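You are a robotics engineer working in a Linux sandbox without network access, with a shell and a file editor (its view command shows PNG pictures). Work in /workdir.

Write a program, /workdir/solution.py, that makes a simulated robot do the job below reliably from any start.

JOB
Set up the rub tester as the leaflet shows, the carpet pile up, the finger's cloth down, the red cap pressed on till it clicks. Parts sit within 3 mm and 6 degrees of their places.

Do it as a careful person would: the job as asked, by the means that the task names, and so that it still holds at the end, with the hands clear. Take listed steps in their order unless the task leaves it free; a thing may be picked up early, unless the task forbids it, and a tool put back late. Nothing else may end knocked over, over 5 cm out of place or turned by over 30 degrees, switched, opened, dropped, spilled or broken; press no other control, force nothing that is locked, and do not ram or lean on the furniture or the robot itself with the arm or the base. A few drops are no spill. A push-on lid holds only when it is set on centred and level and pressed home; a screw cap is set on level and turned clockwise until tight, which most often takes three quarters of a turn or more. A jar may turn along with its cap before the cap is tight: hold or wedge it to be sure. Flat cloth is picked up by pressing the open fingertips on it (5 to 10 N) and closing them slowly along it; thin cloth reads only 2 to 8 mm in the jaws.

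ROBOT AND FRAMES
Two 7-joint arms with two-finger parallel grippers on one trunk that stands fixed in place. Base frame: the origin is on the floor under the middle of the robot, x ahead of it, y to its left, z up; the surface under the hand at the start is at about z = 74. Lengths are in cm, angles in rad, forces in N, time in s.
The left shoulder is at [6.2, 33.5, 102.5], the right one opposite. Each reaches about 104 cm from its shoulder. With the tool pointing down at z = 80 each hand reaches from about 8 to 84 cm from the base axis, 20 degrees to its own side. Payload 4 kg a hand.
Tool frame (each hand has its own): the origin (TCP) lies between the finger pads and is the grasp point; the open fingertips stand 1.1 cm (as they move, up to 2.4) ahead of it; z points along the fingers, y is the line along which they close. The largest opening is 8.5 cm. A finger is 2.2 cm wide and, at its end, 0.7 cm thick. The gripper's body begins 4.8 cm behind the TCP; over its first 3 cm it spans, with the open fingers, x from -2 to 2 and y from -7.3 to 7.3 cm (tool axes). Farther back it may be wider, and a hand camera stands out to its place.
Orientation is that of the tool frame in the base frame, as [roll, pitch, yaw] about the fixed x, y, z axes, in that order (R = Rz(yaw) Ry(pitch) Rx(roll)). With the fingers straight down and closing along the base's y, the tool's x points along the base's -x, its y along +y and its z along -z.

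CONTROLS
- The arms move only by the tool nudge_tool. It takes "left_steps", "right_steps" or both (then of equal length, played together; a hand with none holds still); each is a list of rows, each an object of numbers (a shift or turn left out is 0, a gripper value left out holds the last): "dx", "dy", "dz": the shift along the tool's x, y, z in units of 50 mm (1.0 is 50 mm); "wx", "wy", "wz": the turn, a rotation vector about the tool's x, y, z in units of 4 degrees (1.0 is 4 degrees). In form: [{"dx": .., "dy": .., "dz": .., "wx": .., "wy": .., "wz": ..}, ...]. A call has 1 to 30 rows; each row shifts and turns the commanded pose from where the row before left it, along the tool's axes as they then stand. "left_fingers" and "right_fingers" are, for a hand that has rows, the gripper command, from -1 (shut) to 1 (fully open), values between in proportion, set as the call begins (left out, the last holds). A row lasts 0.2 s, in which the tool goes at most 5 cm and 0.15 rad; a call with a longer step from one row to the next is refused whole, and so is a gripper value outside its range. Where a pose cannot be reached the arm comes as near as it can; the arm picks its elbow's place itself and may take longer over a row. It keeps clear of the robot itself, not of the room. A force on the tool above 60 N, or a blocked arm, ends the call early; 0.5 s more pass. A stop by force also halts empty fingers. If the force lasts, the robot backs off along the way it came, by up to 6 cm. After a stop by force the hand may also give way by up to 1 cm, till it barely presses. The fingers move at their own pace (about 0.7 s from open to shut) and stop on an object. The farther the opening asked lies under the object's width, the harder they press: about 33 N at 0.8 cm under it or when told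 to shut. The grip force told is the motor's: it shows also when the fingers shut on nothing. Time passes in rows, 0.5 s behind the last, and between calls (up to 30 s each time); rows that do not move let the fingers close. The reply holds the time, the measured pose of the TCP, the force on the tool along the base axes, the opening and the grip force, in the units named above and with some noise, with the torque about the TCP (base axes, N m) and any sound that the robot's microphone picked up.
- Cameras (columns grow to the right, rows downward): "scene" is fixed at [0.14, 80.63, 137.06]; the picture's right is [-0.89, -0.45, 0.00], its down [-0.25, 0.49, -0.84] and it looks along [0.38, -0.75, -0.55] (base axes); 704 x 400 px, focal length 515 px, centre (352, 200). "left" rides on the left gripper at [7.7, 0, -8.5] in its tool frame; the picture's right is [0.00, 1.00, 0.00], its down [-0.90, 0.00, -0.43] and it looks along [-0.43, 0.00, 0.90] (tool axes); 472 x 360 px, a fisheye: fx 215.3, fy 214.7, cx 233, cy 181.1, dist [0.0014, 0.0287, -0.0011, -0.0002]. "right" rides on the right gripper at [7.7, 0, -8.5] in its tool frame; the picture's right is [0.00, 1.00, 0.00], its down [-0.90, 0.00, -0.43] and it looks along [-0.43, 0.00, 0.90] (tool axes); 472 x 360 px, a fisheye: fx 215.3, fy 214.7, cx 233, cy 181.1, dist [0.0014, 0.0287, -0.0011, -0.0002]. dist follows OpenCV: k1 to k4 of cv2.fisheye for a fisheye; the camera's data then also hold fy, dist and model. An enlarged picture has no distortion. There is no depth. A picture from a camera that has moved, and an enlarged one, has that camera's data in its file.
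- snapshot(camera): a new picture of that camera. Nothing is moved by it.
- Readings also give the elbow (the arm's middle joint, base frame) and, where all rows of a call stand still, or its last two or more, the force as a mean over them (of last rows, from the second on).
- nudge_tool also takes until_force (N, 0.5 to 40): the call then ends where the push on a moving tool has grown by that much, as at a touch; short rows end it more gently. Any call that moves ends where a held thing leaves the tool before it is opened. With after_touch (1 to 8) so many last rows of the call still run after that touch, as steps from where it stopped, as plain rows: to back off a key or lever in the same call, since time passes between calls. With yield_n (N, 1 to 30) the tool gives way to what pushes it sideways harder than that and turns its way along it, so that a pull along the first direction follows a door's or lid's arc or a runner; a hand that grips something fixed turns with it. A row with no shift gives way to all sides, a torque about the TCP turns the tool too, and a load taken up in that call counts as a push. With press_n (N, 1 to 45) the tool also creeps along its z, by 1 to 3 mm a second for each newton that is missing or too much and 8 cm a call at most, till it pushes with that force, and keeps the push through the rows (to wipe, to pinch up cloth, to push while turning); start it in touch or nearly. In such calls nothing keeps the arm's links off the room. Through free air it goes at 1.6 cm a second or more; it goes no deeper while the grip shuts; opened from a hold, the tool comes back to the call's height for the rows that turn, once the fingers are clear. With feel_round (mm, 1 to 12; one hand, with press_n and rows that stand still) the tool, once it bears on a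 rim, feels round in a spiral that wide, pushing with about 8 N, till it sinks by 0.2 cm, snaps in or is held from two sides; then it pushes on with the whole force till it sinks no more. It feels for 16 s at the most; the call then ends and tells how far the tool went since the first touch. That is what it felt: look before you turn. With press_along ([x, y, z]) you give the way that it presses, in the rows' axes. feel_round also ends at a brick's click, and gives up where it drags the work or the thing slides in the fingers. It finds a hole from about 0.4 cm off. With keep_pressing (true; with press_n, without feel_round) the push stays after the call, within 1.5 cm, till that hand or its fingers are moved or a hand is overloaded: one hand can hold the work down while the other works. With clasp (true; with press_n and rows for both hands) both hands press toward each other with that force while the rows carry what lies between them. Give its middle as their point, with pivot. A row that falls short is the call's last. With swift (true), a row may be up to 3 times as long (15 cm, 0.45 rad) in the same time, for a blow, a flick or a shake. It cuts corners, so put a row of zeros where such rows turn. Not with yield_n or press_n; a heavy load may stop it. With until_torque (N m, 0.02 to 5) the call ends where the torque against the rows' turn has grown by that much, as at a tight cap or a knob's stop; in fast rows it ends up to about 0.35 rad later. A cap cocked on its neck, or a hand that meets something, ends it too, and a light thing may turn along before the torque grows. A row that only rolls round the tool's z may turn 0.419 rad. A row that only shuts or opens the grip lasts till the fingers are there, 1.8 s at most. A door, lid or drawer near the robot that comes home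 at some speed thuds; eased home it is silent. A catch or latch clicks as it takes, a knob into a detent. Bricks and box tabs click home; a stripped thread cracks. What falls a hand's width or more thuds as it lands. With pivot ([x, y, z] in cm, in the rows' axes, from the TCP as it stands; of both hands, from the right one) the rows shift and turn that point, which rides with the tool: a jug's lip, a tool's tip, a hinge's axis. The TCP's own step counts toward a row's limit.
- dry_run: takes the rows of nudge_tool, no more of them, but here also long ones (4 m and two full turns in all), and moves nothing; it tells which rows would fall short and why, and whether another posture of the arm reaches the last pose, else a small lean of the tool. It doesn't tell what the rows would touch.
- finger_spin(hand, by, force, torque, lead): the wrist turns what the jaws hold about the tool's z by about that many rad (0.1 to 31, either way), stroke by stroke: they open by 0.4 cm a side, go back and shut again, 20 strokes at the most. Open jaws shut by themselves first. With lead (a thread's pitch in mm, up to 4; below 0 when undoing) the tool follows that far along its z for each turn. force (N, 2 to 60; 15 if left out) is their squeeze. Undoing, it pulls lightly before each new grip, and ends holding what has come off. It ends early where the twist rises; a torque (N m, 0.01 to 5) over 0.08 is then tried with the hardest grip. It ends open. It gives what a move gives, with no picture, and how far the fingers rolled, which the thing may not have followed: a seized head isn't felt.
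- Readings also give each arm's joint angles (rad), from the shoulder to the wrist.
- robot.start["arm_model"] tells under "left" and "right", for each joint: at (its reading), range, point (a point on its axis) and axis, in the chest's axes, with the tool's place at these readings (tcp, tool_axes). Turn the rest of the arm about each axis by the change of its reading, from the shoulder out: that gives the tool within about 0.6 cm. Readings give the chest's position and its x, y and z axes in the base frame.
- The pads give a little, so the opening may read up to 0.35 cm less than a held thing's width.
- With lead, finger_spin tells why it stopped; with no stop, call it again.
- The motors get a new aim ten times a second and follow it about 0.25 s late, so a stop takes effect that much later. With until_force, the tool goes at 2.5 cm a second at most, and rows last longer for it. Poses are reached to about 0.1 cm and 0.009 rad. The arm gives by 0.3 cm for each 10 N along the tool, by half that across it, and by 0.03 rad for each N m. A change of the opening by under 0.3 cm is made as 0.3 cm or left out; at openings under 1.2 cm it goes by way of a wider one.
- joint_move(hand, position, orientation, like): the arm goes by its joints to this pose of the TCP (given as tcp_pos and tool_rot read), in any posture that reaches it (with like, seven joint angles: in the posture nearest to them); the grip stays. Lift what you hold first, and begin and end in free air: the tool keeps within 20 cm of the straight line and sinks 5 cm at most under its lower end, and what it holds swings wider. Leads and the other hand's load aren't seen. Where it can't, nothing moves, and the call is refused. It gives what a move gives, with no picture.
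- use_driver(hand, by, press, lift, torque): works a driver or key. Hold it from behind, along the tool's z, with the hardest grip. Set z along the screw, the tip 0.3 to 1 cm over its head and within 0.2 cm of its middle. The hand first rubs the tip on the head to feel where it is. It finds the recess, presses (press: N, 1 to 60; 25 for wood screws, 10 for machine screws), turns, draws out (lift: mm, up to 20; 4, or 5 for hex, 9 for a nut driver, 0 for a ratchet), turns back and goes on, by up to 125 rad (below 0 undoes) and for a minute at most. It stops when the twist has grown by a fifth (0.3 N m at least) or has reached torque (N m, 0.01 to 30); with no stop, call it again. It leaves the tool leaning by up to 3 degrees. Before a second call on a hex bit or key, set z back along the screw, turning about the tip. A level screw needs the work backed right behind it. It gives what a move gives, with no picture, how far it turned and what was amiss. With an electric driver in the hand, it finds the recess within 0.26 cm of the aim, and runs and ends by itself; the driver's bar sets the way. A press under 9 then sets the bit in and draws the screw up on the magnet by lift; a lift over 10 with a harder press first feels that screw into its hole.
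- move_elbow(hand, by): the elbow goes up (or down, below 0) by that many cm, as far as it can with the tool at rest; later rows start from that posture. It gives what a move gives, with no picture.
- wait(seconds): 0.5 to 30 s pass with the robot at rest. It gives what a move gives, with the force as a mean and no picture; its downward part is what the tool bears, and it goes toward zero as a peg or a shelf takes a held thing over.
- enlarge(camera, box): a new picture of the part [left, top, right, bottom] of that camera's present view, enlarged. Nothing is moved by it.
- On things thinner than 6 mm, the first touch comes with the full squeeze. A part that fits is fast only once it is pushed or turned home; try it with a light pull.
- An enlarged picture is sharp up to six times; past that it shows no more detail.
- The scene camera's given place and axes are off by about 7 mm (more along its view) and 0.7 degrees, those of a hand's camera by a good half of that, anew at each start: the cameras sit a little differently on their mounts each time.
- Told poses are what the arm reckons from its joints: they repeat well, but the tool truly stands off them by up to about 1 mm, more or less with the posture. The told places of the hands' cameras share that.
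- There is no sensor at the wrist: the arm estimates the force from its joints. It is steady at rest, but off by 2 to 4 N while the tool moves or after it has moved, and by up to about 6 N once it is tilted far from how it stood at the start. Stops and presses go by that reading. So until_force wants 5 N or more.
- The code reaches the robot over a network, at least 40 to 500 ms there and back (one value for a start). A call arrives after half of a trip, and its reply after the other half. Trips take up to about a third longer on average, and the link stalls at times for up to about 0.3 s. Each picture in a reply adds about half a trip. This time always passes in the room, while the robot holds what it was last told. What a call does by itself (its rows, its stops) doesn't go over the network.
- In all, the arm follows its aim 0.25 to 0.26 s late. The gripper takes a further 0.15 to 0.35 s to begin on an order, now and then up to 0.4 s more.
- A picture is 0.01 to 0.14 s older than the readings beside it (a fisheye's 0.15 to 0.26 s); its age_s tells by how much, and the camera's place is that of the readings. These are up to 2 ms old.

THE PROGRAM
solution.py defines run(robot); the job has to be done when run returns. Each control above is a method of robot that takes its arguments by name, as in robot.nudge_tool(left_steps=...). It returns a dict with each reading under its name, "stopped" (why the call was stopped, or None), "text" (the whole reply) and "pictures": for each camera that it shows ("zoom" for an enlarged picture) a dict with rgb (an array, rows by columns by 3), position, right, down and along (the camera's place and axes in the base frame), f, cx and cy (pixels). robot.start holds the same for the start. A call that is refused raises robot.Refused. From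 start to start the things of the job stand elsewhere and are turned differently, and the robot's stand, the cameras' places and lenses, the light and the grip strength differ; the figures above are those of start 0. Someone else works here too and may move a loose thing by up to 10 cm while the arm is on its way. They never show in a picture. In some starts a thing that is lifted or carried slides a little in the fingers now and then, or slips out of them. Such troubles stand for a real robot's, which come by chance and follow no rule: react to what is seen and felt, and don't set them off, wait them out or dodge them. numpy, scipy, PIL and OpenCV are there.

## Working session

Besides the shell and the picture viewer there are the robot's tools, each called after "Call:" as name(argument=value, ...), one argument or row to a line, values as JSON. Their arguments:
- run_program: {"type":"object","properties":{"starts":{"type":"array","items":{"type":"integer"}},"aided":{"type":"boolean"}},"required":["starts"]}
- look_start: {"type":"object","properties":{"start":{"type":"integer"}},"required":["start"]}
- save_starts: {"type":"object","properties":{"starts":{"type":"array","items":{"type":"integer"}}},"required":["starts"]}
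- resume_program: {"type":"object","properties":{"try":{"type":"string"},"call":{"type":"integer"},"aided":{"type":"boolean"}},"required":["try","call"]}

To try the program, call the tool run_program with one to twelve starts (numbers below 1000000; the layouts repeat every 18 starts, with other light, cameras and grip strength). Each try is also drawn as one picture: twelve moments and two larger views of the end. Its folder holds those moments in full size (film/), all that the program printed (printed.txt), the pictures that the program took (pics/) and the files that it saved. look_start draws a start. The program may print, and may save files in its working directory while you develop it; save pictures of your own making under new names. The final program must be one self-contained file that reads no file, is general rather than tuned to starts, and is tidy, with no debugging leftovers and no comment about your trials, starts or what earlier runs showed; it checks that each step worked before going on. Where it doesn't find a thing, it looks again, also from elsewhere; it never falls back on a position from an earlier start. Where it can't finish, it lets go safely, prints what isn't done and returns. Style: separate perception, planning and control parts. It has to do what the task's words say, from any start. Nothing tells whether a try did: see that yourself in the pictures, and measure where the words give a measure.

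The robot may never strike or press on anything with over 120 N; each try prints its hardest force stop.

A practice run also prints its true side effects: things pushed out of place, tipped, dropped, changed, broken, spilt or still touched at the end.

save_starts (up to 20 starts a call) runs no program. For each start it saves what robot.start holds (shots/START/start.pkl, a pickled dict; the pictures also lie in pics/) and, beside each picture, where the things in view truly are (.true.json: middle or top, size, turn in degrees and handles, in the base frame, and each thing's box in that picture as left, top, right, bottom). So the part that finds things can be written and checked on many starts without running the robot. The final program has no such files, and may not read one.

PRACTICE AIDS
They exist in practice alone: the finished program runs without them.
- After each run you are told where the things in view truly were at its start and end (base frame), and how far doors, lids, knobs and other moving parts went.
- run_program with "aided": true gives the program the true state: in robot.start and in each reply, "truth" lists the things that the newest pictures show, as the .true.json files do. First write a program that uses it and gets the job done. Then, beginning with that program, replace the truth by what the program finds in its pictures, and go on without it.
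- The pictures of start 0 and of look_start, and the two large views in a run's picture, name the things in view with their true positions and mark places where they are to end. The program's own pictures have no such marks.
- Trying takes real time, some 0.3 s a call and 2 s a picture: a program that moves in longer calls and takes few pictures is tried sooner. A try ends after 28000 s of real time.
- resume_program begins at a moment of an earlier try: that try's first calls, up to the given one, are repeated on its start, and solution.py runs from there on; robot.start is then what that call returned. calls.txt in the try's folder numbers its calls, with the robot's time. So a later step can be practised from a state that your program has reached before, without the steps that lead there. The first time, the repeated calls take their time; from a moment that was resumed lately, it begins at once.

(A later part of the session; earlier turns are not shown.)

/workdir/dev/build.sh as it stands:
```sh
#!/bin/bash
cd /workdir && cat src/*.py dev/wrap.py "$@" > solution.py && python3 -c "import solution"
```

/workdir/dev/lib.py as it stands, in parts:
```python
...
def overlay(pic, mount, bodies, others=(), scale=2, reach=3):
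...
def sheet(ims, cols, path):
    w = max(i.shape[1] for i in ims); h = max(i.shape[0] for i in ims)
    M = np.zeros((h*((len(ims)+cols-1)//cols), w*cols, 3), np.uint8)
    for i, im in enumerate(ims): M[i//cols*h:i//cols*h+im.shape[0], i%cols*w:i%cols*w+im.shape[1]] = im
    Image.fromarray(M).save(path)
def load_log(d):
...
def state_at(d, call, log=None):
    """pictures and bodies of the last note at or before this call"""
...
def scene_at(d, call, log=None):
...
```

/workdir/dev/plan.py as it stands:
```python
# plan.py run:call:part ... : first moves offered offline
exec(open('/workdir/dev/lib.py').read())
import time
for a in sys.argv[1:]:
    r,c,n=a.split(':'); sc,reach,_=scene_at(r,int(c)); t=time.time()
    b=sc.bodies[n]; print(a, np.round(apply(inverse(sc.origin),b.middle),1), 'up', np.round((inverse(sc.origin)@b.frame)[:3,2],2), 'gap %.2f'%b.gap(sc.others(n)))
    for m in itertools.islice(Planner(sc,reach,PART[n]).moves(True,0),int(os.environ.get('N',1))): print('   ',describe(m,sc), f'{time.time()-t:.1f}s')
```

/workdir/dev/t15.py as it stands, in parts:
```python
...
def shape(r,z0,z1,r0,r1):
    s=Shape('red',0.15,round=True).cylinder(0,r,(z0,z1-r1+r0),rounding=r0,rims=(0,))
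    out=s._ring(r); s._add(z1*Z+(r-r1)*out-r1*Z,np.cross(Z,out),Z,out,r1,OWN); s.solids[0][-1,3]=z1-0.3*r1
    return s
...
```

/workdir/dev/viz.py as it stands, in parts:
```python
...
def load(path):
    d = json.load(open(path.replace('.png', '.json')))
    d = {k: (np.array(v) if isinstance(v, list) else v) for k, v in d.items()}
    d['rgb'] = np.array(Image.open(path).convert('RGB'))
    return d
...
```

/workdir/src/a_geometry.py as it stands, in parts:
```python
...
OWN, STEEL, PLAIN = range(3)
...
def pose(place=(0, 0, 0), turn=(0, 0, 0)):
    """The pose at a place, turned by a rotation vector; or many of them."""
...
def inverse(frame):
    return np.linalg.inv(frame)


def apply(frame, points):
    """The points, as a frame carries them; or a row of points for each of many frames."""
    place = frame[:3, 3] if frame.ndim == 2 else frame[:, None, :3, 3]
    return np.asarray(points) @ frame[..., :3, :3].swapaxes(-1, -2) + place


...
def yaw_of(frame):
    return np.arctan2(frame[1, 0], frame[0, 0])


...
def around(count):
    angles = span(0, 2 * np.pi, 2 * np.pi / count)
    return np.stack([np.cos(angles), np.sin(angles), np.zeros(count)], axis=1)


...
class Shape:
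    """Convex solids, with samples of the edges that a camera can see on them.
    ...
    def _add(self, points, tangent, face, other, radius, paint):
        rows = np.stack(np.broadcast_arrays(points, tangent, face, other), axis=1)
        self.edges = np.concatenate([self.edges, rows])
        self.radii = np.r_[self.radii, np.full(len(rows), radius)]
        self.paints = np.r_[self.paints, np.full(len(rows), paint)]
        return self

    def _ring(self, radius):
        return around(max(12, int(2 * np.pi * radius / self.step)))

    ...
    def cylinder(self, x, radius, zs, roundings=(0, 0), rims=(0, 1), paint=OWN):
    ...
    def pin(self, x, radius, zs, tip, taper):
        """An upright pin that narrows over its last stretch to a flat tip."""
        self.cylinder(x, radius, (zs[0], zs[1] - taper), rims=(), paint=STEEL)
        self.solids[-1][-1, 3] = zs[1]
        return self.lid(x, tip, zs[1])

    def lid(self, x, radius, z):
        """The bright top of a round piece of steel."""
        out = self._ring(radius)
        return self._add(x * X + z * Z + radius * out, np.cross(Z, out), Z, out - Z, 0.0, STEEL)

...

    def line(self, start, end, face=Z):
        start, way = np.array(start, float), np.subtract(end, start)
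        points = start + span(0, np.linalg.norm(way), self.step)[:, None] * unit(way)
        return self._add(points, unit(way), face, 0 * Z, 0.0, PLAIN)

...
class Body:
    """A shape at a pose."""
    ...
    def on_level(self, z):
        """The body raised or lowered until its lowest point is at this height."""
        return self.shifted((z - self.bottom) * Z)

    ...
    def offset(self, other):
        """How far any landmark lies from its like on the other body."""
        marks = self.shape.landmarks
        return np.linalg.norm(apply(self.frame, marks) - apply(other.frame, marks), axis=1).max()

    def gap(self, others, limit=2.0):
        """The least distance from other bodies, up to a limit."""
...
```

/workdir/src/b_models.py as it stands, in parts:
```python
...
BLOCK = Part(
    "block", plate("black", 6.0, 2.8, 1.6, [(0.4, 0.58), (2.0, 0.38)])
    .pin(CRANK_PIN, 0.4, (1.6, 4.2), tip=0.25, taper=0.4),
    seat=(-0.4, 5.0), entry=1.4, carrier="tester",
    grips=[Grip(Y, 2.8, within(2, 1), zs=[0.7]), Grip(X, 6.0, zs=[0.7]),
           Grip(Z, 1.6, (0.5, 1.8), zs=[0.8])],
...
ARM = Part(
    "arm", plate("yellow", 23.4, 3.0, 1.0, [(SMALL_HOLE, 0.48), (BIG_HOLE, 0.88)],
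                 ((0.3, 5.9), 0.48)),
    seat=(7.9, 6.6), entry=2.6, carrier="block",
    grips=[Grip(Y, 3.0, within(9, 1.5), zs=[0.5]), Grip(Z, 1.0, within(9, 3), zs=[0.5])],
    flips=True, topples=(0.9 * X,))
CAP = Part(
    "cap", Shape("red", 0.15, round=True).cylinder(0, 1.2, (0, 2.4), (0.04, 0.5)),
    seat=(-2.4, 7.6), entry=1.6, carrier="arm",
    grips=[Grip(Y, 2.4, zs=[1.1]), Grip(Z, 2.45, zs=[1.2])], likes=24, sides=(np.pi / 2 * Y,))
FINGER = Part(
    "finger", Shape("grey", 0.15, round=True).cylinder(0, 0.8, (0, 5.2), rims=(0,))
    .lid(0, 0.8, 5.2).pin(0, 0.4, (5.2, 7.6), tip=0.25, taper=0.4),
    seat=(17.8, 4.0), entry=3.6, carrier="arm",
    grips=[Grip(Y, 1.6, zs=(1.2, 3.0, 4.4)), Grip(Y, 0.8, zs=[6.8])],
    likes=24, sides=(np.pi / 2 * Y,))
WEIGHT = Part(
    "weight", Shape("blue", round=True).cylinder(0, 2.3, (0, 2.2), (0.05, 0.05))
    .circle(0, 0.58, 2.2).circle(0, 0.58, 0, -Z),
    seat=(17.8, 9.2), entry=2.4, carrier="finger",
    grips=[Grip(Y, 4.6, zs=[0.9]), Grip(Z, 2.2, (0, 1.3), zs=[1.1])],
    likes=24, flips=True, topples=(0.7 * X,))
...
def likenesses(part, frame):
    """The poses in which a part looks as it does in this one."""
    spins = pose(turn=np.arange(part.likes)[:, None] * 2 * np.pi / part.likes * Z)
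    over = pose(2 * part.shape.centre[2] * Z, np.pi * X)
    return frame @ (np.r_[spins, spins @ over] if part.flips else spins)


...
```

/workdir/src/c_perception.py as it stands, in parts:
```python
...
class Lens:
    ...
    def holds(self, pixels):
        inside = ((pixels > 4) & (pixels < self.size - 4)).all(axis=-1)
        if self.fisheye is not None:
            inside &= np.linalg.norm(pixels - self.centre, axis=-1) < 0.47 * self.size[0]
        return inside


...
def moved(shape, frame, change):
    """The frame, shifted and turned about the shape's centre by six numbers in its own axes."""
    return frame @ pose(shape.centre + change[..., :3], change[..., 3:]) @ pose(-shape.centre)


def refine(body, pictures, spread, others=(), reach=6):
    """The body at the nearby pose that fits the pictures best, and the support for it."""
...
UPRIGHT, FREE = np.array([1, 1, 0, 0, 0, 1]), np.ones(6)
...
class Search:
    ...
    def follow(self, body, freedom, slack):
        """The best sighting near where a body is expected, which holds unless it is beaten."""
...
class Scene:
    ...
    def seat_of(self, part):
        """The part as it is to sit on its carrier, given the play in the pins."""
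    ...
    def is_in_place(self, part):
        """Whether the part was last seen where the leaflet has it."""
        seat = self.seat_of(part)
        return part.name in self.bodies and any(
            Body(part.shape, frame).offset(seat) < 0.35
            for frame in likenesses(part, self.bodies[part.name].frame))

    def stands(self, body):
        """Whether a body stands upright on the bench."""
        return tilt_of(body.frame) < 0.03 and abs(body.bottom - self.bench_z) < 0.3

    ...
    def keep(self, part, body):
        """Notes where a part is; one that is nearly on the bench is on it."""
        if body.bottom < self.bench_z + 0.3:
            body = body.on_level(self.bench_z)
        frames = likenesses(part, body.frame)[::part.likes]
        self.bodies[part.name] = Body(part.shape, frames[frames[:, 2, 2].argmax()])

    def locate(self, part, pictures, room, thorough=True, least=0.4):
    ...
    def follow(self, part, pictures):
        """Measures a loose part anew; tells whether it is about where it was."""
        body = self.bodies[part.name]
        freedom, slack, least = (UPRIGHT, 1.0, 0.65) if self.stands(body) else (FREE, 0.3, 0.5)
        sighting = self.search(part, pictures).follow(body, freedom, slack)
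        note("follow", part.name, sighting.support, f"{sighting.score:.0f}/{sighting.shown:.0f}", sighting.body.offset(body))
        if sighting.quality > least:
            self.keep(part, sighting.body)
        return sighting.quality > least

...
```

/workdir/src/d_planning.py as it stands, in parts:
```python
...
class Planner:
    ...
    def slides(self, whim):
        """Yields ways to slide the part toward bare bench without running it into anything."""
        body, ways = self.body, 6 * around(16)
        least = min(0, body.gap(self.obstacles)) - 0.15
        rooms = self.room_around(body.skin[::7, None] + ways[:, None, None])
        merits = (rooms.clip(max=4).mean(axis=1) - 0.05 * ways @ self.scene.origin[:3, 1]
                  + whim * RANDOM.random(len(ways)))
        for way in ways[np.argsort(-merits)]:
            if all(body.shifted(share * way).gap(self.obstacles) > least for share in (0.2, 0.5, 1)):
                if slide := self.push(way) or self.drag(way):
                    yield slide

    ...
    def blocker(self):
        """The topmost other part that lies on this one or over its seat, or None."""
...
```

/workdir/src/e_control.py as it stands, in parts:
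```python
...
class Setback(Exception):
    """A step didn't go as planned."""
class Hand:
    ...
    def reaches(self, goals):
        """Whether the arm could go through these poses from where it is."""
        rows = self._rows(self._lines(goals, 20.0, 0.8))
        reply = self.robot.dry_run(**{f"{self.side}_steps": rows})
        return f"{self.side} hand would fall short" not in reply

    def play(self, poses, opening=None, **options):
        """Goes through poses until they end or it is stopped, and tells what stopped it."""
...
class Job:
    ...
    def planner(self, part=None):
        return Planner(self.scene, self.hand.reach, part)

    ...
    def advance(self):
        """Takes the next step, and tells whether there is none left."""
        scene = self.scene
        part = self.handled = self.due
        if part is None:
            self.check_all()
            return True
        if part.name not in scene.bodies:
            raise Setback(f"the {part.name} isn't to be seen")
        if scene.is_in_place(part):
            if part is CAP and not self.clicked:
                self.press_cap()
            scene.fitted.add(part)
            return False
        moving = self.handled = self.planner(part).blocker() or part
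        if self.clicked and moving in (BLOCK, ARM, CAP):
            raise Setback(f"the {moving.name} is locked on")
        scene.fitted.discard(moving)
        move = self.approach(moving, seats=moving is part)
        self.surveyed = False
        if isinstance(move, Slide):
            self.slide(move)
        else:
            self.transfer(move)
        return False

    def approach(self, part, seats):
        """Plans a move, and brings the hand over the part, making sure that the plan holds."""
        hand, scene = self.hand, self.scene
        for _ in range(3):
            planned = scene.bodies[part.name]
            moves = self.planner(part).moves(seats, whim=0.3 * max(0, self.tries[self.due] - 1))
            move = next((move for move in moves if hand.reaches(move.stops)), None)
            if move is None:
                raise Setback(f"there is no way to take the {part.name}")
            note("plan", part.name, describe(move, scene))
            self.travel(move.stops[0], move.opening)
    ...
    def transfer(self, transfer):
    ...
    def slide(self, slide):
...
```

View /workdir/pics/a.png

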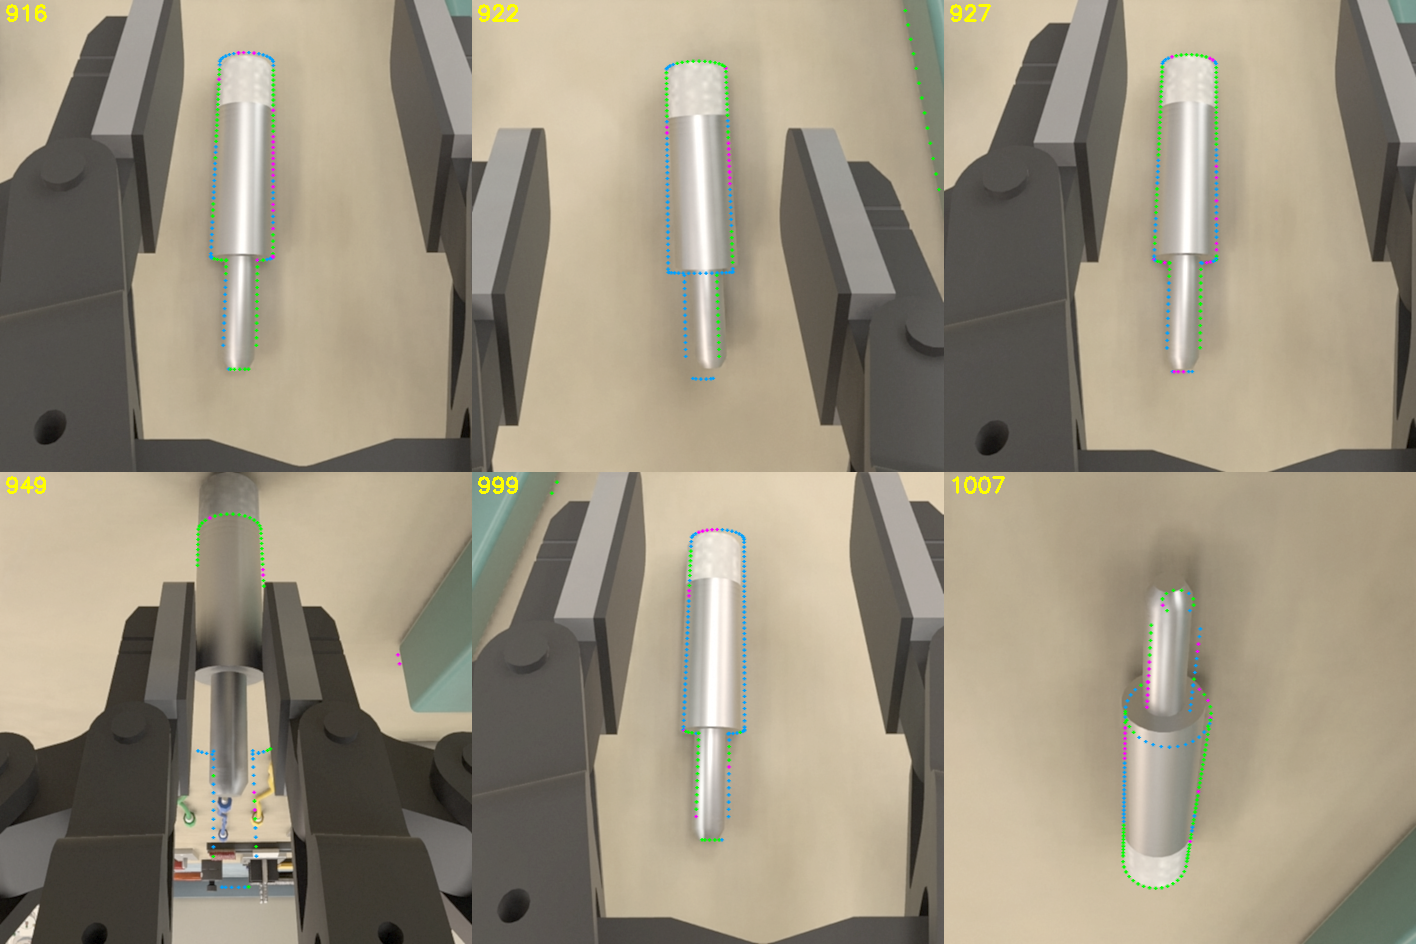

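```bash
cd /workdir && cp -r src src_v2 && python3 - <<'EOF'
import re
def sub(path, old, new):
    s = open(path).read(); assert s.count(old) == 1, (path, old, s.count(old)); open(path, 'w').write(s.replace(old, new))
A, B, C, D, E = ['src/' + n + '.py' for n in ('a_geometry', 'b_models', 'c_perception', 'd_planning', 'e_control')]

sub(A, '''    def line(self, start, end, face=Z):''', '''    def band(self, radius, z):
        """A line around the side of a cylinder."""
        out = self._ring(radius)
        return self._add(z * Z + radius * out, np.cross(Z, out), out, 0 * Z, 0.0, PLAIN)

    def line(self, start, end, face=Z):''')
sub(B, '''    .lid(0, 0.8, 5.2).pin(0, 0.4, (5.2, 7.6), tip=0.25, taper=0.4),''',
       '''    .band(0.8, 1.3).lid(0, 0.8, 5.2).pin(0, 0.4, (5.2, 7.6), tip=0.25, taper=0.4),''')

sub(C, '''        """Whether the part was last seen where the leaflet has it."""
        seat = self.seat_of(part)
        return part.name in self.bodies and any(
            Body(part.shape, frame).offset(seat) < 0.35
            for frame in likenesses(part, self.bodies[part.name].frame))
''', '''        """Whether the part was last seen down on its seat, with all corners within the play."""
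        if part.name not in self.bodies:
            return False
        marks, seat = part.shape.landmarks, self.origin @ pose((part.seat[0], 0, part.seat[1]))
        misses = apply(inverse(seat) @ likenesses(part, self.bodies[part.name].frame), marks) - marks
        return (np.abs(misses) < [0.5, 0.5, 0.3]).all(axis=(1, 2)).any()
''')
sub(C, '''        """Notes where a part is; one that is nearly on the bench is on it."""
        if body.bottom < self.bench_z + 0.3:
            body = body.on_level(self.bench_z)
        frames = likenesses(part, body.frame)[::part.likes]
        self.bodies[part.name] = Body(part.shape, frames[frames[:, 2, 2].argmax()])
''', '''        """Notes where a part is; one that nearly rests on the bench, or lies flat there, does."""
        frames = likenesses(part, body.frame)[::part.likes]
        frame = frames[frames[:, 2, 2].argmax()]
        if part.shape.round and abs(frame[2, 2]) < 0.5:
            frame = frame @ pose(turn=np.arctan2(frame[2, 1], frame[2, 0]) * Z)
        body, up = Body(part.shape, frame), frame[2, :3]
        if body.bottom < self.bench_z + 0.3:
            flat = Body(part.shape, moved(part.shape, frame, np.r_[0, 0, 0, np.cross(up.round(), up)]))
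            body = (flat if flat.offset(body) < 0.3 else body).on_level(self.bench_z)
        self.bodies[part.name] = body
''')
sub(C, '''        body = self.bodies[part.name]
        freedom, slack, least = (UPRIGHT, 1.0, 0.65) if self.stands(body) else (FREE, 0.3, 0.5)
''', '''        body = self.bodies[part.name]
        upward = np.abs(body.frame[2, :3]) > 0.9999
        flat = upward.any() and body.bottom < self.bench_z + 0.1
        freedom, slack = (1.0 * np.r_[~upward, upward], 1.0) if flat else (FREE, 0.3)
        least = 0.65 if self.stands(body) else 0.5
''')

sub(D, '''        body, ways = self.body, 6 * around(16)
''', '''        body = self.body
        headings = np.r_[yaw_of(body.frame) + np.arange(16) * np.pi / 8,
                         yaw_of(self.scene.origin) + np.arange(4) * np.pi / 2]
        ways = 6 * pose(turn=headings[:, None] * Z)[:, :3, 0]
''')
s = open(D).read().rstrip('\n') + '''

    def neighbours(self):
        """The loose parts that leave little room beside this one, the nearest first."""
        gaps = {other: self.body.gap([self.scene.bodies[other.name]], limit=4.0)
                for other in self.scene.loose if other is not self.part}
        return sorted((other for other in gaps if gaps[other] < 4.0), key=gaps.get)
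'''
open(D, 'w').write(s)

sub(E, '''        moving = self.handled = self.planner(part).blocker() or part
        if self.clicked and moving in (BLOCK, ARM, CAP):
            raise Setback(f"the {moving.name} is locked on")
        scene.fitted.discard(moving)
        move = self.approach(moving, seats=moving is part)
        self.surveyed = False
        if isinstance(move, Slide):
            self.slide(move)
        else:
            self.transfer(move)
        return False

    def approach(self, part, seats):
        """Plans a move, and brings the hand over the part, making sure that the plan holds."""
        hand, scene = self.hand, self.scene
        for _ in range(3):
            planned = scene.bodies[part.name]
            moves = self.planner(part).moves(seats, whim=0.3 * max(0, self.tries[self.due] - 1))
            move = next((move for move in moves if hand.reaches(move.stops)), None)
            if move is None:
                raise Setback(f"there is no way to take the {part.name}")
''', '''        if self.clicked and part not in (FINGER, WEIGHT):
            raise Setback(f"the {part.name} is out of place, but locked in by the cap")
        first = self.planner(part).blocker() or part
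        scene.fitted.discard(first)
        for moving in [first, *self.planner(first).neighbours()]:
            self.handled = moving
            if move := self.approach(moving, seats=moving is part):
                self.surveyed = False
                (self.slide if isinstance(move, Slide) else self.transfer)(move)
                return False
        raise Setback(f"there is no way to take the {first.name}")

    def approach(self, part, seats):
        """Plans a move, if there is one, and brings the hand over the part to see that it holds."""
        hand, scene = self.hand, self.scene
        for _ in range(3):
            planned = scene.bodies[part.name]
            moves = self.planner(part).moves(seats, whim=0.3 * max(0, self.tries[self.due] - 1))
            move = next((move for move in moves if hand.reaches(move.stops)), None)
            if move is None:
                return None
''')
EOF
cat > dev/t30.py <<'EOF'
exec(open('/workdir/dev/lib.py').read())
d='/workdir/runs/020_start51'; log=load_log(d)
# where is the cloth's edge?
for z in (1.0,1.1,1.2,1.3,1.4,1.5):
    sh = Shape("grey", 0.15, round=True).cylinder(0, 0.8, (0, 5.2), rims=(0,)).band(0.8, z).lid(0, 0.8, 5.2).pin(0, 0.4, (5.2, 7.6), tip=0.25, taper=0.4)
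    out=[]
    for c in (993, 1029, 1032, 1013):
        pics,b=state_at(d,c,log); out.append(refine(Body(sh,b['finger'].frame),pics,[.1,.1,.1,.02,.02,0])[1])
    print(z,np.round(out,3))
EOF
python3 dev/t30.py; python3 dev/plan.py 020_start52:676:arm
```

```text
1.0 [0.712 0.911 0.904 0.722]
1.1 [0.705 0.938 0.933 0.712]
1.2 [0.736 0.96  0.945 0.769]
1.3 [0.744 0.961 0.945 0.773]
1.4 [0.755 0.955 0.945 0.744]
1.5 [0.696 0.95  0.928 0.705]
020_start52:676:arm [ 3.7 -8.1  0.5] up [0. 0. 1.] gap 0.37
    PUSH at [17.2 -8.1  2.7] way [-7.5  0.   0. ] 2.3s
```

```bash
cd /workdir && cat > dev/t31.py <<'EOF'
exec(open('/workdir/dev/lib.py').read())
def note(*a): print('    ', *[f'{x:.2f}' if isinstance(x,float) else (np.round(x,2) if isinstance(x,np.ndarray) else x) for x in a])
d='/workdir/runs/020_start51'; log=load_log(d); ims=[]
for first, calls in ((911,(916,922,927,932)),(993,(999,1007,1013,1018))):
    sc,_,_=scene_at(d,first,log); sc.keep(FINGER, sc.bodies['finger'])
    for c in calls:
        pics,_=state_at(d,c,log); sc.follow(FINGER,pics)
        ims.append(overlay(pics[0],pics[0].camera.mount,[sc.bodies['finger']],scale=0.75))
sheet(ims,4,'/workdir/pics/a.png')
EOF
python3 dev/t31.py | grep "follow finger"
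```

```text
     follow finger 0.67 16/23 0.15
     follow finger 0.62 16/23 0.07
     follow finger 0.69 16/23 0.07
     follow finger 0.80 17/23 0.03
     follow finger 0.71 17/23 0.26
     follow finger 0.69 18/25 0.09
     follow finger 0.72 17/24 0.21
     follow finger 0.82 20/25 0.05
```

View /workdir/pics/a.png

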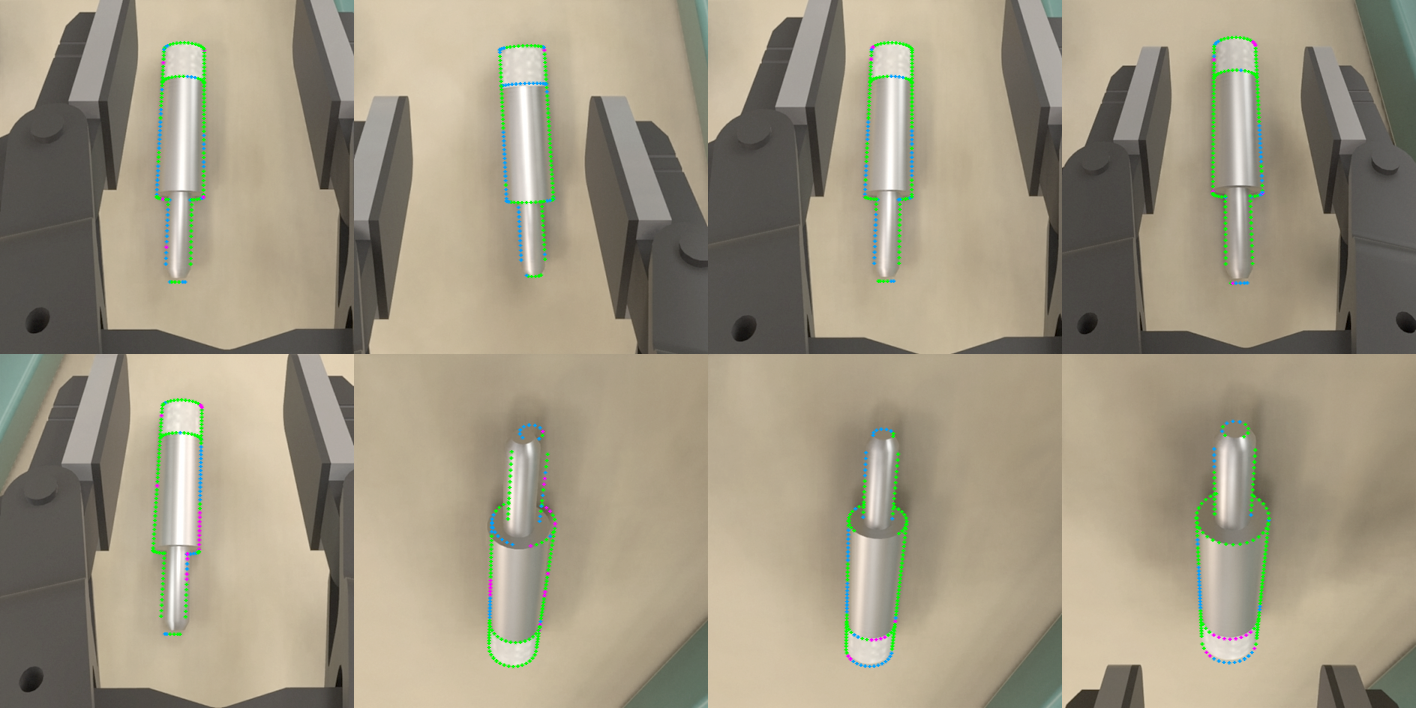

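```bash
cd /workdir && dev/build.sh
```

```text
(no output)
```

Call:
run_program(
  starts=[56,57,58,59,60,61,62,63],
)

```text
start 56: the program ran to its end; ended at 800 s after 533 calls; force stops 0; side effects: none; picture: runs/021_start56/film.png
truly, at the start (base frame, cm): purple carpet specimen middle [56.7, -9.4, 74.5], turned -65.0 degrees; hold-down frame middle [43.4, -1.9, 74.4], turned 93.0 degrees; crank block middle [47.6, 40.3, 76.1], turned 69.0 degrees; rubbing arm middle [41.0, 32.4, 74.5], turned -96.0 degrees; rubbing finger middle [46.9, 19.2, 77.8], turned -72.0 degrees; blue ring weight middle [56.2, 38.3, 75.1], turned -59.0 degrees; red retaining cap middle [39.2, 15.3, 75.2], turned -124.0 degrees; green tube plug middle [38.6, -25.3, 74.7], turned 179.0 degrees; green tube plug middle [46.6, -25.3, 74.7], turned 179.0 degrees; yellow tube plug middle [54.6, -25.3, 74.7], turned 179.0 degrees
truly, at the end (base frame, cm): purple carpet specimen middle [63.5, 6.5, 77.5], turned -90.0 degrees; hold-down frame middle [63.6, 6.5, 78.4], turned 90.0 degrees; crank block middle [63.5, 27.5, 81.1], turned -91.0 degrees; rubbing arm middle [63.4, 19.1, 81.1], turned -90.0 degrees; rubbing finger middle [63.5, 9.2, 81.8], turned -98.0 degrees; blue ring weight middle [63.4, 9.1, 84.3], turned -92.0 degrees; red retaining cap middle [63.5, 29.3, 82.9], turned -101.0 degrees; leaflet middle [81.4, 5.9, 87.3], turned -97.0 degrees; blue tube plug middle [42.6, -43.3, 74.7], turned 179.0 degrees; green tube plug middle [38.6, -25.3, 74.7], turned 179.0 degrees; blue tube plug middle [50.6, -43.3, 74.7], turned 179.0 degrees; green tube plug middle [46.6, -25.3, 74.7], turned 179.0 degrees; yellow tube plug middle [54.6, -25.3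, 74.7], turned 179.0 degrees

start 57: the program ran to its end; ended at 481 s after 385 calls; force stops 0; side effects: none; picture: runs/021_start57/film.png
truly, at the start (base frame, cm): purple carpet specimen middle [54.1, -3.0, 74.5], turned -16.0 degrees; hold-down frame middle [39.5, 14.2, 74.4], turned -7.0 degrees; crank block middle [40.7, 43.5, 76.1], turned -26.0 degrees; rubbing arm middle [32.3, 32.9, 74.5], turned -89.0 degrees; rubbing finger middle [41.7, 21.4, 77.8], turned -89.0 degrees; blue ring weight middle [57.6, 52.1, 75.1], turned 71.0 degrees; red retaining cap middle [45.7, 22.3, 75.2], turned -153.0 degrees; green tube plug middle [41.6, -15.3, 74.7], turned 179.0 degrees; green tube plug middle [33.6, -15.3, 74.7], turned 179.0 degrees; yellow tube plug middle [49.6, -15.3, 74.7], turned 179.0 degrees; blue tube plug middle [37.6, -33.3, 74.7], turned 179.0 degrees
truly, at the end (base frame, cm): purple carpet specimen middle [58.5, 16.5, 77.5], turned 90.0 degrees; hold-down frame middle [58.5, 16.5, 78.4], turned 90.0 degrees; crank block middle [58.4, 37.5, 81.1], turned -90.0 degrees; rubbing arm middle [58.4, 29.0, 81.1], turned -90.0 degrees; rubbing finger middle [58.5, 19.2, 81.8], turned -82.0 degrees; blue ring weight middle [58.5, 19.3, 84.3], turned 33.0 degrees; red retaining cap middle [58.4, 39.3, 82.9], turned -92.0 degrees; leaflet middle [79.4, 21.8, 87.3], turned -84.0 degrees; blue tube plug middle [37.6, -33.3, 74.7], turned 179.0 degrees; blue tube plug middle [45.6, -33.3, 74.7], turned 179.0 degrees; green tube plug middle [33.6, -15.3, 74.7], turned 179.0 degrees; green tube plug middle [41.6, -15.3, 74.7], turned 179.0 degrees; yellow tube plug middle [49.6, -15.3, 74.7], turned 179.0 degrees

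start 58: the program ran to its end; ended at 681 s after 510 calls; force stops 0; side effects: none; picture: runs/021_start58/film.png
truly, at the start (base frame, cm): purple carpet specimen middle [38.2, 11.8, 74.5], turned 116.0 degrees; hold-down frame middle [40.8, -8.5, 74.4], turned -154.0 degrees; crank block middle [53.4, 38.2, 76.1], turned -78.0 degrees; rubbing arm middle [32.1, 45.1, 74.5], turned 79.0 degrees; rubbing finger middle [38.4, 26.5, 77.8], turned -103.0 degrees; blue ring weight middle [28.9, 14.9, 75.1], turned -89.0 degrees; red retaining cap middle [29.1, 5.6, 75.2], turned 109.0 degrees; green tube plug middle [36.6, -25.3, 74.7], turned 179.0 degrees; yellow tube plug middle [44.6, -25.3, 74.7], turned 179.0 degrees; green tube plug middle [28.6, -25.3, 74.7], turned 179.0 degrees
truly, at the end (base frame, cm): purple carpet specimen middle [53.5, 6.4, 77.5], turned 90.0 degrees; hold-down frame middle [53.5, 6.4, 78.4], turned -90.0 degrees; crank block middle [53.5, 27.5, 81.1], turned -90.0 degrees; rubbing arm middle [53.4, 19.0, 81.1], turned -90.0 degrees; rubbing finger middle [53.4, 9.1, 81.8], turned -146.0 degrees; blue ring weight middle [53.4, 9.1, 84.3], turned -83.0 degrees; red retaining cap middle [53.5, 29.3, 82.9], turned 155.0 degrees; leaflet middle [75.8, 3.3, 87.3], turned -87.0 degrees; blue tube plug middle [32.6, -43.3, 74.7], turned 179.0 degrees; blue tube plug middle [40.6, -43.3, 74.7], turned 179.0 degrees; green tube plug middle [36.6, -25.3, 74.7], turned 179.0 degrees; green tube plug middle [28.6, -25.3, 74.7], turned 179.0 degrees; yellow tube plug middle [44.6, -25.3, 74.7], turned 179.0 degrees

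start 59: the program ran to its end; ended at 454 s after 385 calls; force stops 0; side effects: none; picture: runs/021_start59/film.png
truly, at the start (base frame, cm): purple carpet specimen middle [63.2, -11.8, 74.5], turned -60.0 degrees; hold-down frame middle [47.3, -1.3, 74.4], turned -121.0 degrees; crank block middle [56.3, 36.5, 76.1], turned -68.0 degrees; rubbing arm middle [43.7, 31.9, 74.5], turned -91.0 degrees; rubbing finger middle [58.2, 11.0, 77.8], turned -77.0 degrees; blue ring weight middle [58.6, 16.9, 75.1], turned -100.0 degrees; red retaining cap middle [49.1, 30.8, 75.2], turned 139.0 degrees; green tube plug middle [43.6, -25.3, 74.7], turned 179.0 degrees
truly, at the end (base frame, cm): purple carpet specimen middle [68.6, 6.4, 77.5], turned -90.0 degrees; hold-down frame middle [68.5, 6.5, 78.4], turned -90.0 degrees; crank block middle [68.5, 27.5, 81.1], turned -91.0 degrees; rubbing arm middle [68.4, 19.0, 81.1], turned -91.0 degrees; rubbing finger middle [68.3, 9.1, 81.8], turned -70.0 degrees; blue ring weight middle [68.3, 9.1, 84.3], turned -40.0 degrees; red retaining cap middle [68.6, 29.3, 82.9], turned 136.0 degrees; leaflet middle [88.3, 7.9, 87.3], turned -90.0 degrees; blue tube plug middle [47.6, -43.3, 74.7], turned 179.0 degrees; green tube plug middle [43.6, -25.3, 74.7], turned 179.0 degrees; green tube plug middle [51.6, -25.3, 74.7], turned 179.0 degrees; blue tube plug middle [55.6, -43.3, 74.7], turned 179.0 degrees; yellow tube plug middle [59.6, -25.3, 74.7], turned 179.0 degrees

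start 60: the program ran to its end; ended at 569 s after 403 calls; force stops 0; side effects: none; picture: runs/021_start60/film.png
truly, at the start (base frame, cm): purple carpet specimen middle [61.8, -6.9, 74.5], turned -120.0 degrees; hold-down frame middle [46.9, -4.3, 74.4], turned 101.0 degrees; crank block middle [54.3, 19.8, 76.1], turned 105.0 degrees; rubbing arm middle [46.8, 37.1, 74.5], turned -108.0 degrees; rubbing finger middle [59.4, 30.9, 77.8], turned -120.0 degrees; blue ring weight middle [47.7, 13.1, 75.1], turned -180.0 degrees; red retaining cap middle [42.4, 18.6, 75.2], turned -15.0 degrees; green tube plug middle [43.6, -20.3, 74.7], turned 179.0 degrees; green tube plug middle [51.6, -20.3, 74.7], turned 179.0 degrees
truly, at the end (base frame, cm): purple carpet specimen middle [68.5, 11.5, 77.5], turned -90.0 degrees; hold-down frame middle [68.5, 11.5, 78.4], turned 90.0 degrees; crank block middle [68.5, 32.5, 81.1], turned -90.0 degrees; rubbing arm middle [68.5, 24.0, 81.1], turned -90.0 degrees; rubbing finger middle [68.4, 14.2, 81.8], turned -57.0 degrees; blue ring weight middle [68.4, 14.2, 84.3], turned -174.0 degrees; red retaining cap middle [68.5, 34.3, 82.9], turned 19.0 degrees; leaflet middle [91.6, 7.3, 87.3], turned -98.0 degrees; blue tube plug middle [47.6, -38.3, 74.7], turned 179.0 degrees; green tube plug middle [43.6, -20.3, 74.7], turned 179.0 degrees; blue tube plug middle [55.6, -38.3, 74.7], turned 179.0 degrees; green tube plug middle [51.6, -20.3, 74.7], turned 179.0 degrees

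start 61: the program ran to its end; ended at 460 s after 387 calls; force stops 0; side effects: none; picture: runs/021_start61/film.png
truly, at the start (base frame, cm): purple carpet specimen middle [56.5, -8.1, 74.5], turned -56.0 degrees; hold-down frame middle [40.2, -5.9, 74.4], turned 93.0 degrees; crank block middle [54.4, 39.0, 76.1], turned -22.0 degrees; rubbing arm middle [40.5, 22.4, 74.5], turned 105.0 degrees; rubbing finger middle [50.8, 30.6, 77.8], turned -56.0 degrees; blue ring weight middle [50.6, 10.5, 75.1], turned 149.0 degrees; red retaining cap middle [44.5, 39.8, 75.2], turned 177.0 degrees; green tube plug middle [38.6, -25.3, 74.7], turned 179.0 degrees; green tube plug middle [46.6, -25.3, 74.7], turned 179.0 degrees; yellow tube plug middle [54.6, -25.3, 74.7], turned 179.0 degrees
truly, at the end (base frame, cm): purple carpet specimen middle [63.5, 6.4, 77.5], turned 90.0 degrees; hold-down frame middle [63.5, 6.5, 78.4], turned 90.0 degrees; crank block middle [63.4, 27.5, 81.1], turned -89.0 degrees; rubbing arm middle [63.5, 19.0, 81.1], turned -89.0 degrees; rubbing finger middle [63.6, 9.2, 81.8], turned -74.0 degrees; blue ring weight middle [63.6, 9.2, 84.3], turned 155.0 degrees; red retaining cap middle [63.4, 29.3, 82.9], turned 159.0 degrees; leaflet middle [89.8, 16.3, 87.3], turned -86.0 degrees; blue tube plug middle [42.6, -43.3, 74.7], turned 179.0 degrees; green tube plug middle [38.6, -25.3, 74.7], turned 179.0 degrees; blue tube plug middle [50.6, -43.3, 74.7], turned 179.0 degrees; green tube plug middle [46.6, -25.3, 74.7], turned 179.0 degrees; yellow tube plug middle [54.6, -25.3, 74.7], turned 179.0 degrees

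start 62: the program ran to its end; ended at 703 s after 503 calls; force stops 0; side effects: none; picture: runs/021_start62/film.png
truly, at the start (base frame, cm): purple carpet specimen middle [47.7, -1.4, 74.5], turned -114.0 degrees; hold-down frame middle [36.6, 0.1, 74.4], turned -80.0 degrees; crank block middle [52.4, 39.2, 76.1], turned -26.0 degrees; rubbing arm middle [35.8, 29.1, 74.5], turned 93.0 degrees; rubbing finger middle [45.2, 28.8, 77.8], turned -125.0 degrees; blue ring weight middle [50.2, 16.0, 75.1], turned -134.0 degrees; red retaining cap middle [44.1, 15.0, 75.2], turned -172.0 degrees; green tube plug middle [41.6, -25.3, 74.7], turned 179.0 degrees; green tube plug middle [33.6, -25.3, 74.7], turned 179.0 degrees; yellow tube plug middle [49.6, -25.3, 74.7], turned 179.0 degrees
truly, at the end (base frame, cm): purple carpet specimen middle [58.5, 6.5, 77.5], turned -90.0 degrees; hold-down frame middle [58.5, 6.6, 78.4], turned -90.0 degrees; crank block middle [58.6, 27.5, 81.1], turned -92.0 degrees; rubbing arm middle [58.5, 19.0, 81.1], turned -91.0 degrees; rubbing finger middle [58.3, 9.1, 81.8], turned -142.0 degrees; blue ring weight middle [58.3, 9.1, 84.3], turned -53.0 degrees; red retaining cap middle [58.6, 29.3, 82.9], turned -119.0 degrees; leaflet middle [79.7, 4.3, 87.3], turned -109.0 degrees; blue tube plug middle [37.6, -43.3, 74.7], turned 179.0 degrees; blue tube plug middle [45.6, -43.3, 74.7], turned 179.0 degrees; green tube plug middle [33.6, -25.3, 74.7], turned 179.0 degrees; green tube plug middle [41.6, -25.3, 74.7], turned 179.0 degrees; yellow tube plug middle [49.6, -25.3, 74.7], turned 179.0 degrees

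start 63: the program ran to its end; ended at 554 s after 399 calls; force stops 0; side effects: none; picture: runs/021_start63/film.png
truly, at the start (base frame, cm): purple carpet specimen middle [54.6, -0.3, 74.5], turned -93.0 degrees; hold-down frame middle [44.0, -12.0, 74.4], turned -105.0 degrees; crank block middle [54.0, 43.1, 76.1], turned 42.0 degrees; rubbing arm middle [47.5, 19.8, 74.5], turned -81.0 degrees; rubbing finger middle [59.5, 12.2, 77.8], turned -76.0 degrees; blue ring weight middle [56.4, 32.1, 75.1], turned -60.0 degrees; red retaining cap middle [45.2, 0.5, 75.2], turned -3.0 degrees; green tube plug middle [43.6, -25.3, 74.7], turned 179.0 degrees; green tube plug middle [51.6, -25.3, 74.7], turned 179.0 degrees; yellow tube plug middle [59.6, -25.3, 74.7], turned 179.0 degrees
truly, at the end (base frame, cm): purple carpet specimen middle [68.6, 6.5, 77.5], turned -90.0 degrees; hold-down frame middle [68.5, 6.5, 78.4], turned -90.0 degrees; crank block middle [68.5, 27.5, 81.1], turned -91.0 degrees; rubbing arm middle [68.4, 19.1, 81.1], turned -90.0 degrees; rubbing finger middle [68.5, 9.1, 81.8], turned -77.0 degrees; blue ring weight middle [68.5, 9.1, 84.3], turned -86.0 degrees; red retaining cap middle [68.5, 29.3, 82.9], turned 25.0 degrees; leaflet middle [88.1, 8.9, 87.3], turned -88.0 degrees; blue tube plug middle [47.6, -43.3, 74.7], turned 179.0 degrees; green tube plug middle [43.6, -25.3, 74.7], turned 179.0 degrees; green tube plug middle [51.6, -25.3, 74.7], turned 179.0 degrees; blue tube plug middle [55.6, -43.3, 74.7], turned 179.0 degrees; yellow tube plug middle [59.6, -25.3, 74.7], turned 179.0 degrees
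```

```bash
cd /workdir; python3 dev/sum2.py 021; cat runs/021*/printed.txt; grep -h "finger" runs/021*/notes.txt | grep -E "follow finger|held finger|measure finger" | awk '{print $2,$3,$4,$5}' | sed 's/\[.*//' | sort | awk '{k=$1; v[k]=v[k]" "$3} END{for(k in v) print k, v[k]}'
```

```text
== 021_start56 
  #294!SLIP fin@(13,-12,0.8)^(0.8,0.6,0) #339>fin REST t89 g0 l0/0 fin@(12,-13,0.8)^(1,0,0) #387>fin REST t0 g0 l45/45 fin@(14,-13,2.6) 
  END #533 cpu 92.24
== 021_start57 #186>arm seat g0 l15/15 
  END #385 cpu 47.39
== 021_start58 
  #159!SLIP blo@(-11,0,0.8) 
  #363!SLIP fin@(3,-13,2.6) 
  END #510 cpu 100.15
== 021_start59 
  END #385 cpu 45.42
== 021_start60 
  END #403 cpu 54.61
== 021_start61 
  END #387 cpu 43.98
== 021_start62 #101!frame isn't where it was seen fra@(34,-21,0.5) 
  #219!SLIP blo@(-9,-5,0.8) 
  END #503 cpu 106.72
== 021_start63 
  END #399 cpu 57.60
follow  0.68 0.71 0.78 0.89 0.92 0.92 0.93 0.93 0.94 0.94 0.94 0.95 0.95 0.95 0.96 0.96 0.97 0.97 0.97 0.97 0.98 0.98 0.98 0.98
measure  0.00 0.00 0.00 0.00 0.00 0.00 0.00 0.00 0.00 0.00 0.00 0.00 0.00 0.00 0.95 0.99 1.00 1.00 1.00 1.00 1.00 1.00 1.00 1.00
held  0.91 0.93 0.95 0.97 0.98 0.98 0.98 0.98 0.98 0.98 0.99 0.99 0.99 0.99 0.99 0.99 0.99 0.99 1.00 1.00
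```

```bash
cd /workdir && cat > dev/offs.py <<'EOF'
import sys,re,glob,numpy as np
nom=dict(carpet=20.5,frame=20.5,block=-0.4,arm=7.9,cap=-2.4,finger=17.8,weight=17.8)
for pat in sys.argv[1:]:
  for f in sorted(glob.glob(f'/workdir/runs/{pat}*/notes.txt')):
    L=open(f).read().split('\n'); row={}; fin={}; pend={}
    for l in L:
        w=l.split()
        if len(w)>3 and w[1]=='measure' and w[2] in nom and float(w[3])>0.5:
            n=[list(map(float,x.split())) for x in re.findall(r'\[([-0-9. ]*)\]',l)]
            pend[w[2]]=(n[0][0]-nom[w[2]],n[0][1],np.degrees(n[1][2]))
        if len(w)>2 and w[1]=='fitted': row[w[2]]=pend.get(w[2])
        if len(w)>2 and w[1]=='final': fin=dict(pend)
    g=lambda v,a=False: '      ?     ' if v is None else f'{v[0]*10:4.1f},{v[1]*10:4.1f}'+(f',{v[2]:4.1f}°' if a else '')
    print(f.split('/')[-2][-7:], 'B',g(row.get('block'),1),'A',g(row.get('arm'),1),'F',g(row.get('finger')),'| A',g(fin.get('arm'),1),'C',g(fin.get('cap')),'W',g(fin.get('weight')), 'Fr', g(fin.get('frame')))
EOF
python3 dev/offs.py 018 021
```

```text
start48 B  0.3, 0.6,-0.1° A  1.0, 0.1,-0.1° F  1.7, 0.2 | A  1.1,-0.5,-0.3° C  1.0, 0.1 W  2.0, 1.2 Fr  0.4, 0.7
start49 B -0.3, 0.4, 0.1° A  0.7,-0.5,-0.2° F  1.2,-1.6 | A  0.9,-0.5,-0.7° C  0.6, 1.2 W  1.6,-1.7 Fr  0.4, 0.6
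start50 B -0.3, 0.5,-0.5° A  0.7,-0.1,-0.1° F       ?      | A       ?      C       ?      W       ?      Fr       ?     
start51 B  0.1,-0.1,-0.3° A  0.8, 0.2,-0.2° F  0.7,-3.2 | A  1.0,-0.4,-1.1° C -0.6, 1.5 W  0.9,-3.3 Fr  0.6, 0.1
start52 B -0.1, 0.5, 0.2° A  0.8, 0.5,-0.7° F  0.8,-1.5 | A  1.0, 0.2,-1.0° C  0.6, 2.1 W  0.8,-0.4 Fr  0.1,-0.3
start53 B  0.0,-0.4,-0.2° A  0.7, 0.1, 0.2° F       ?      | A       ?      C       ?      W       ?      Fr       ?     
start54 B  0.4,-0.3,-0.2° A  0.8, 0.3, 0.1° F  1.0,-2.4 | A  0.9,-0.4,-0.7° C  0.7, 1.2 W  1.3,-2.3 Fr  0.0, 0.1
start55 B  0.2, 0.6,-0.2° A  0.7,-0.5,-0.7° F  0.9,-2.0 | A  0.9,-0.4,-0.8° C -0.2, 1.6 W  0.6,-2.0 Fr  0.5, 0.5
start56 B  0.0,-0.0,-0.2° A  0.8,-0.1,-0.0° F  1.0,-0.0 | A  1.0,-0.2,-0.5° C  1.8,-0.0 W  1.0,-1.1 Fr  0.9, 0.2
start57 B -0.1,-0.3, 0.0° A  1.0,-0.4, 0.1° F  0.8, 0.0 | A  1.0,-0.2,-0.1° C  1.5,-0.5 W  0.0, 0.2 Fr  0.8, 0.4
start58 B  0.4, 0.5, 0.3° A  0.8,-0.1,-0.1° F  1.7,-0.9 | A  1.3,-0.2,-0.3° C  1.7,-0.2 W  1.0,-1.0 Fr  0.4, 0.2
start59 B  0.3, 0.4,-0.1° A  0.6,-0.1,-0.3° F  1.5,-2.5 | A  0.8,-0.0,-1.1° C  1.2, 0.7 W  0.6,-2.0 Fr  0.6, 0.3
start60 B  0.2,-0.3, 0.1° A  0.9, 0.6, 0.3° F  0.3,-0.3 | A  1.0, 0.8,-0.7° C  1.7,-0.0 W  0.3,-0.7 Fr  0.0, 0.4
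start61 B  0.6,-0.1, 0.1° A  0.9,-0.4, 0.2° F  0.9, 0.8 | A  1.1, 0.1, 0.3° C  1.7,-0.8 W  0.0, 0.9 Fr -0.2,-0.1
start62 B -0.5,-0.1,-0.1° A  0.8, 0.4,-0.2° F  1.5,-2.2 | A  1.1, 0.3,-1.1° C  1.5, 1.4 W  1.4,-1.5 Fr  0.1, 0.4
start63 B -0.1,-0.5,-0.1° A  0.8, 0.0, 0.1° F  0.8,-0.9 | A  0.9, 0.0,-0.5° C  1.1, 0.8 W  1.7,-0.2 Fr  0.7, 0.1
```

```bash
cd /workdir && python3 - <<'EOF'
import json
d=json.load(open('shots/0/pics/000_scene.true.json'))
print(d.keys())
for t in d['things'][:12]: print({k:v for k,v in t.items() if k!='box'})
EOF
ls; ls start0 start0/pics; cat runs/021_start59/printed.txt; tail -5 runs/021_start59/calls.txt
```

```text
dict_keys(['time_s', 'things'])
{'name': 'purple carpet specimen', 'centre': [47.1, -12.5, 74.5], 'size': [13.0, 5.0, 1.0], 'yaw': 145.0, 'tilt': 0, 'foot_top_z': [74.0, 75.0]}
{'name': 'hold-down frame', 'centre': [29.8, -2.0, 74.4], 'size': [16.8, 5.8, 0.9], 'yaw': -82.0, 'tilt': 0, 'foot_top_z': [74.0, 74.9]}
{'name': 'crank block', 'centre': [39.1, 34.4, 76.1], 'size': [6.0, 2.8, 4.2], 'yaw': -95.0, 'tilt': 0, 'foot_top_z': [74.0, 78.2]}
{'name': 'rubbing arm', 'centre': [30.5, 26.4, 74.5], 'size': [23.4, 3.0, 1.0], 'yaw': -91.0, 'tilt': 0, 'foot_top_z': [74.0, 75.0]}
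{'name': 'rubbing finger', 'centre': [44.4, 9.4, 77.8], 'size': [1.6, 1.6, 7.6], 'yaw': -80.0, 'tilt': 0, 'foot_top_z': [74.0, 81.6]}
{'name': 'blue ring weight', 'centre': [45.0, 39.7, 75.1], 'size': [4.6, 4.4, 2.2], 'yaw': -85.0, 'tilt': 0, 'foot_top_z': [74.0, 76.2]}
{'name': 'red retaining cap', 'centre': [25.7, 19.0, 75.2], 'size': [2.4, 2.4, 2.5], 'yaw': 162.0, 'tilt': 0, 'foot_top_z': [74.0, 76.5]}
{'name': 'green tube plug', 'centre': [36.6, -25.3, 74.7], 'size': [1.5, 1.5, 4.8], 'yaw': 179.0, 'tilt': 90, 'foot_top_z': [73.9, 75.6]}
{'name': 'yellow tube plug', 'centre': [44.6, -25.3, 74.7], 'size': [1.5, 1.5, 4.8], 'yaw': 179.0, 'tilt': 90, 'foot_top_z': [73.9, 75.6]}
{'name': 'green tube plug', 'centre': [28.6, -25.3, 74.7], 'size': [1.5, 1.5, 4.8], 'yaw': 179.0, 'tilt': 90, 'foot_top_z': [73.9, 75.6]}
{'name': 'leaflet', 'centre': [72.3, 10.2, 87.3], 'size': [42.0, 19.3, 26.5], 'yaw': -94.0, 'tilt': 0, 'foot_top_z': [74.0, 100.5]}
dev
pics
runs
shots
solution.py
src
src_v1
src_v2
start0
start0:
pics

start0/pics:
000_left.json
000_left.png
000_right.json
000_right.png
000_scene.json
000_scene.png
381 448.8 s enlarge
382 450.8 s nudge_tool
383 451.8 s wait
384 453.4 s nudge_tool
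385 454.3 s nudge_tool
```

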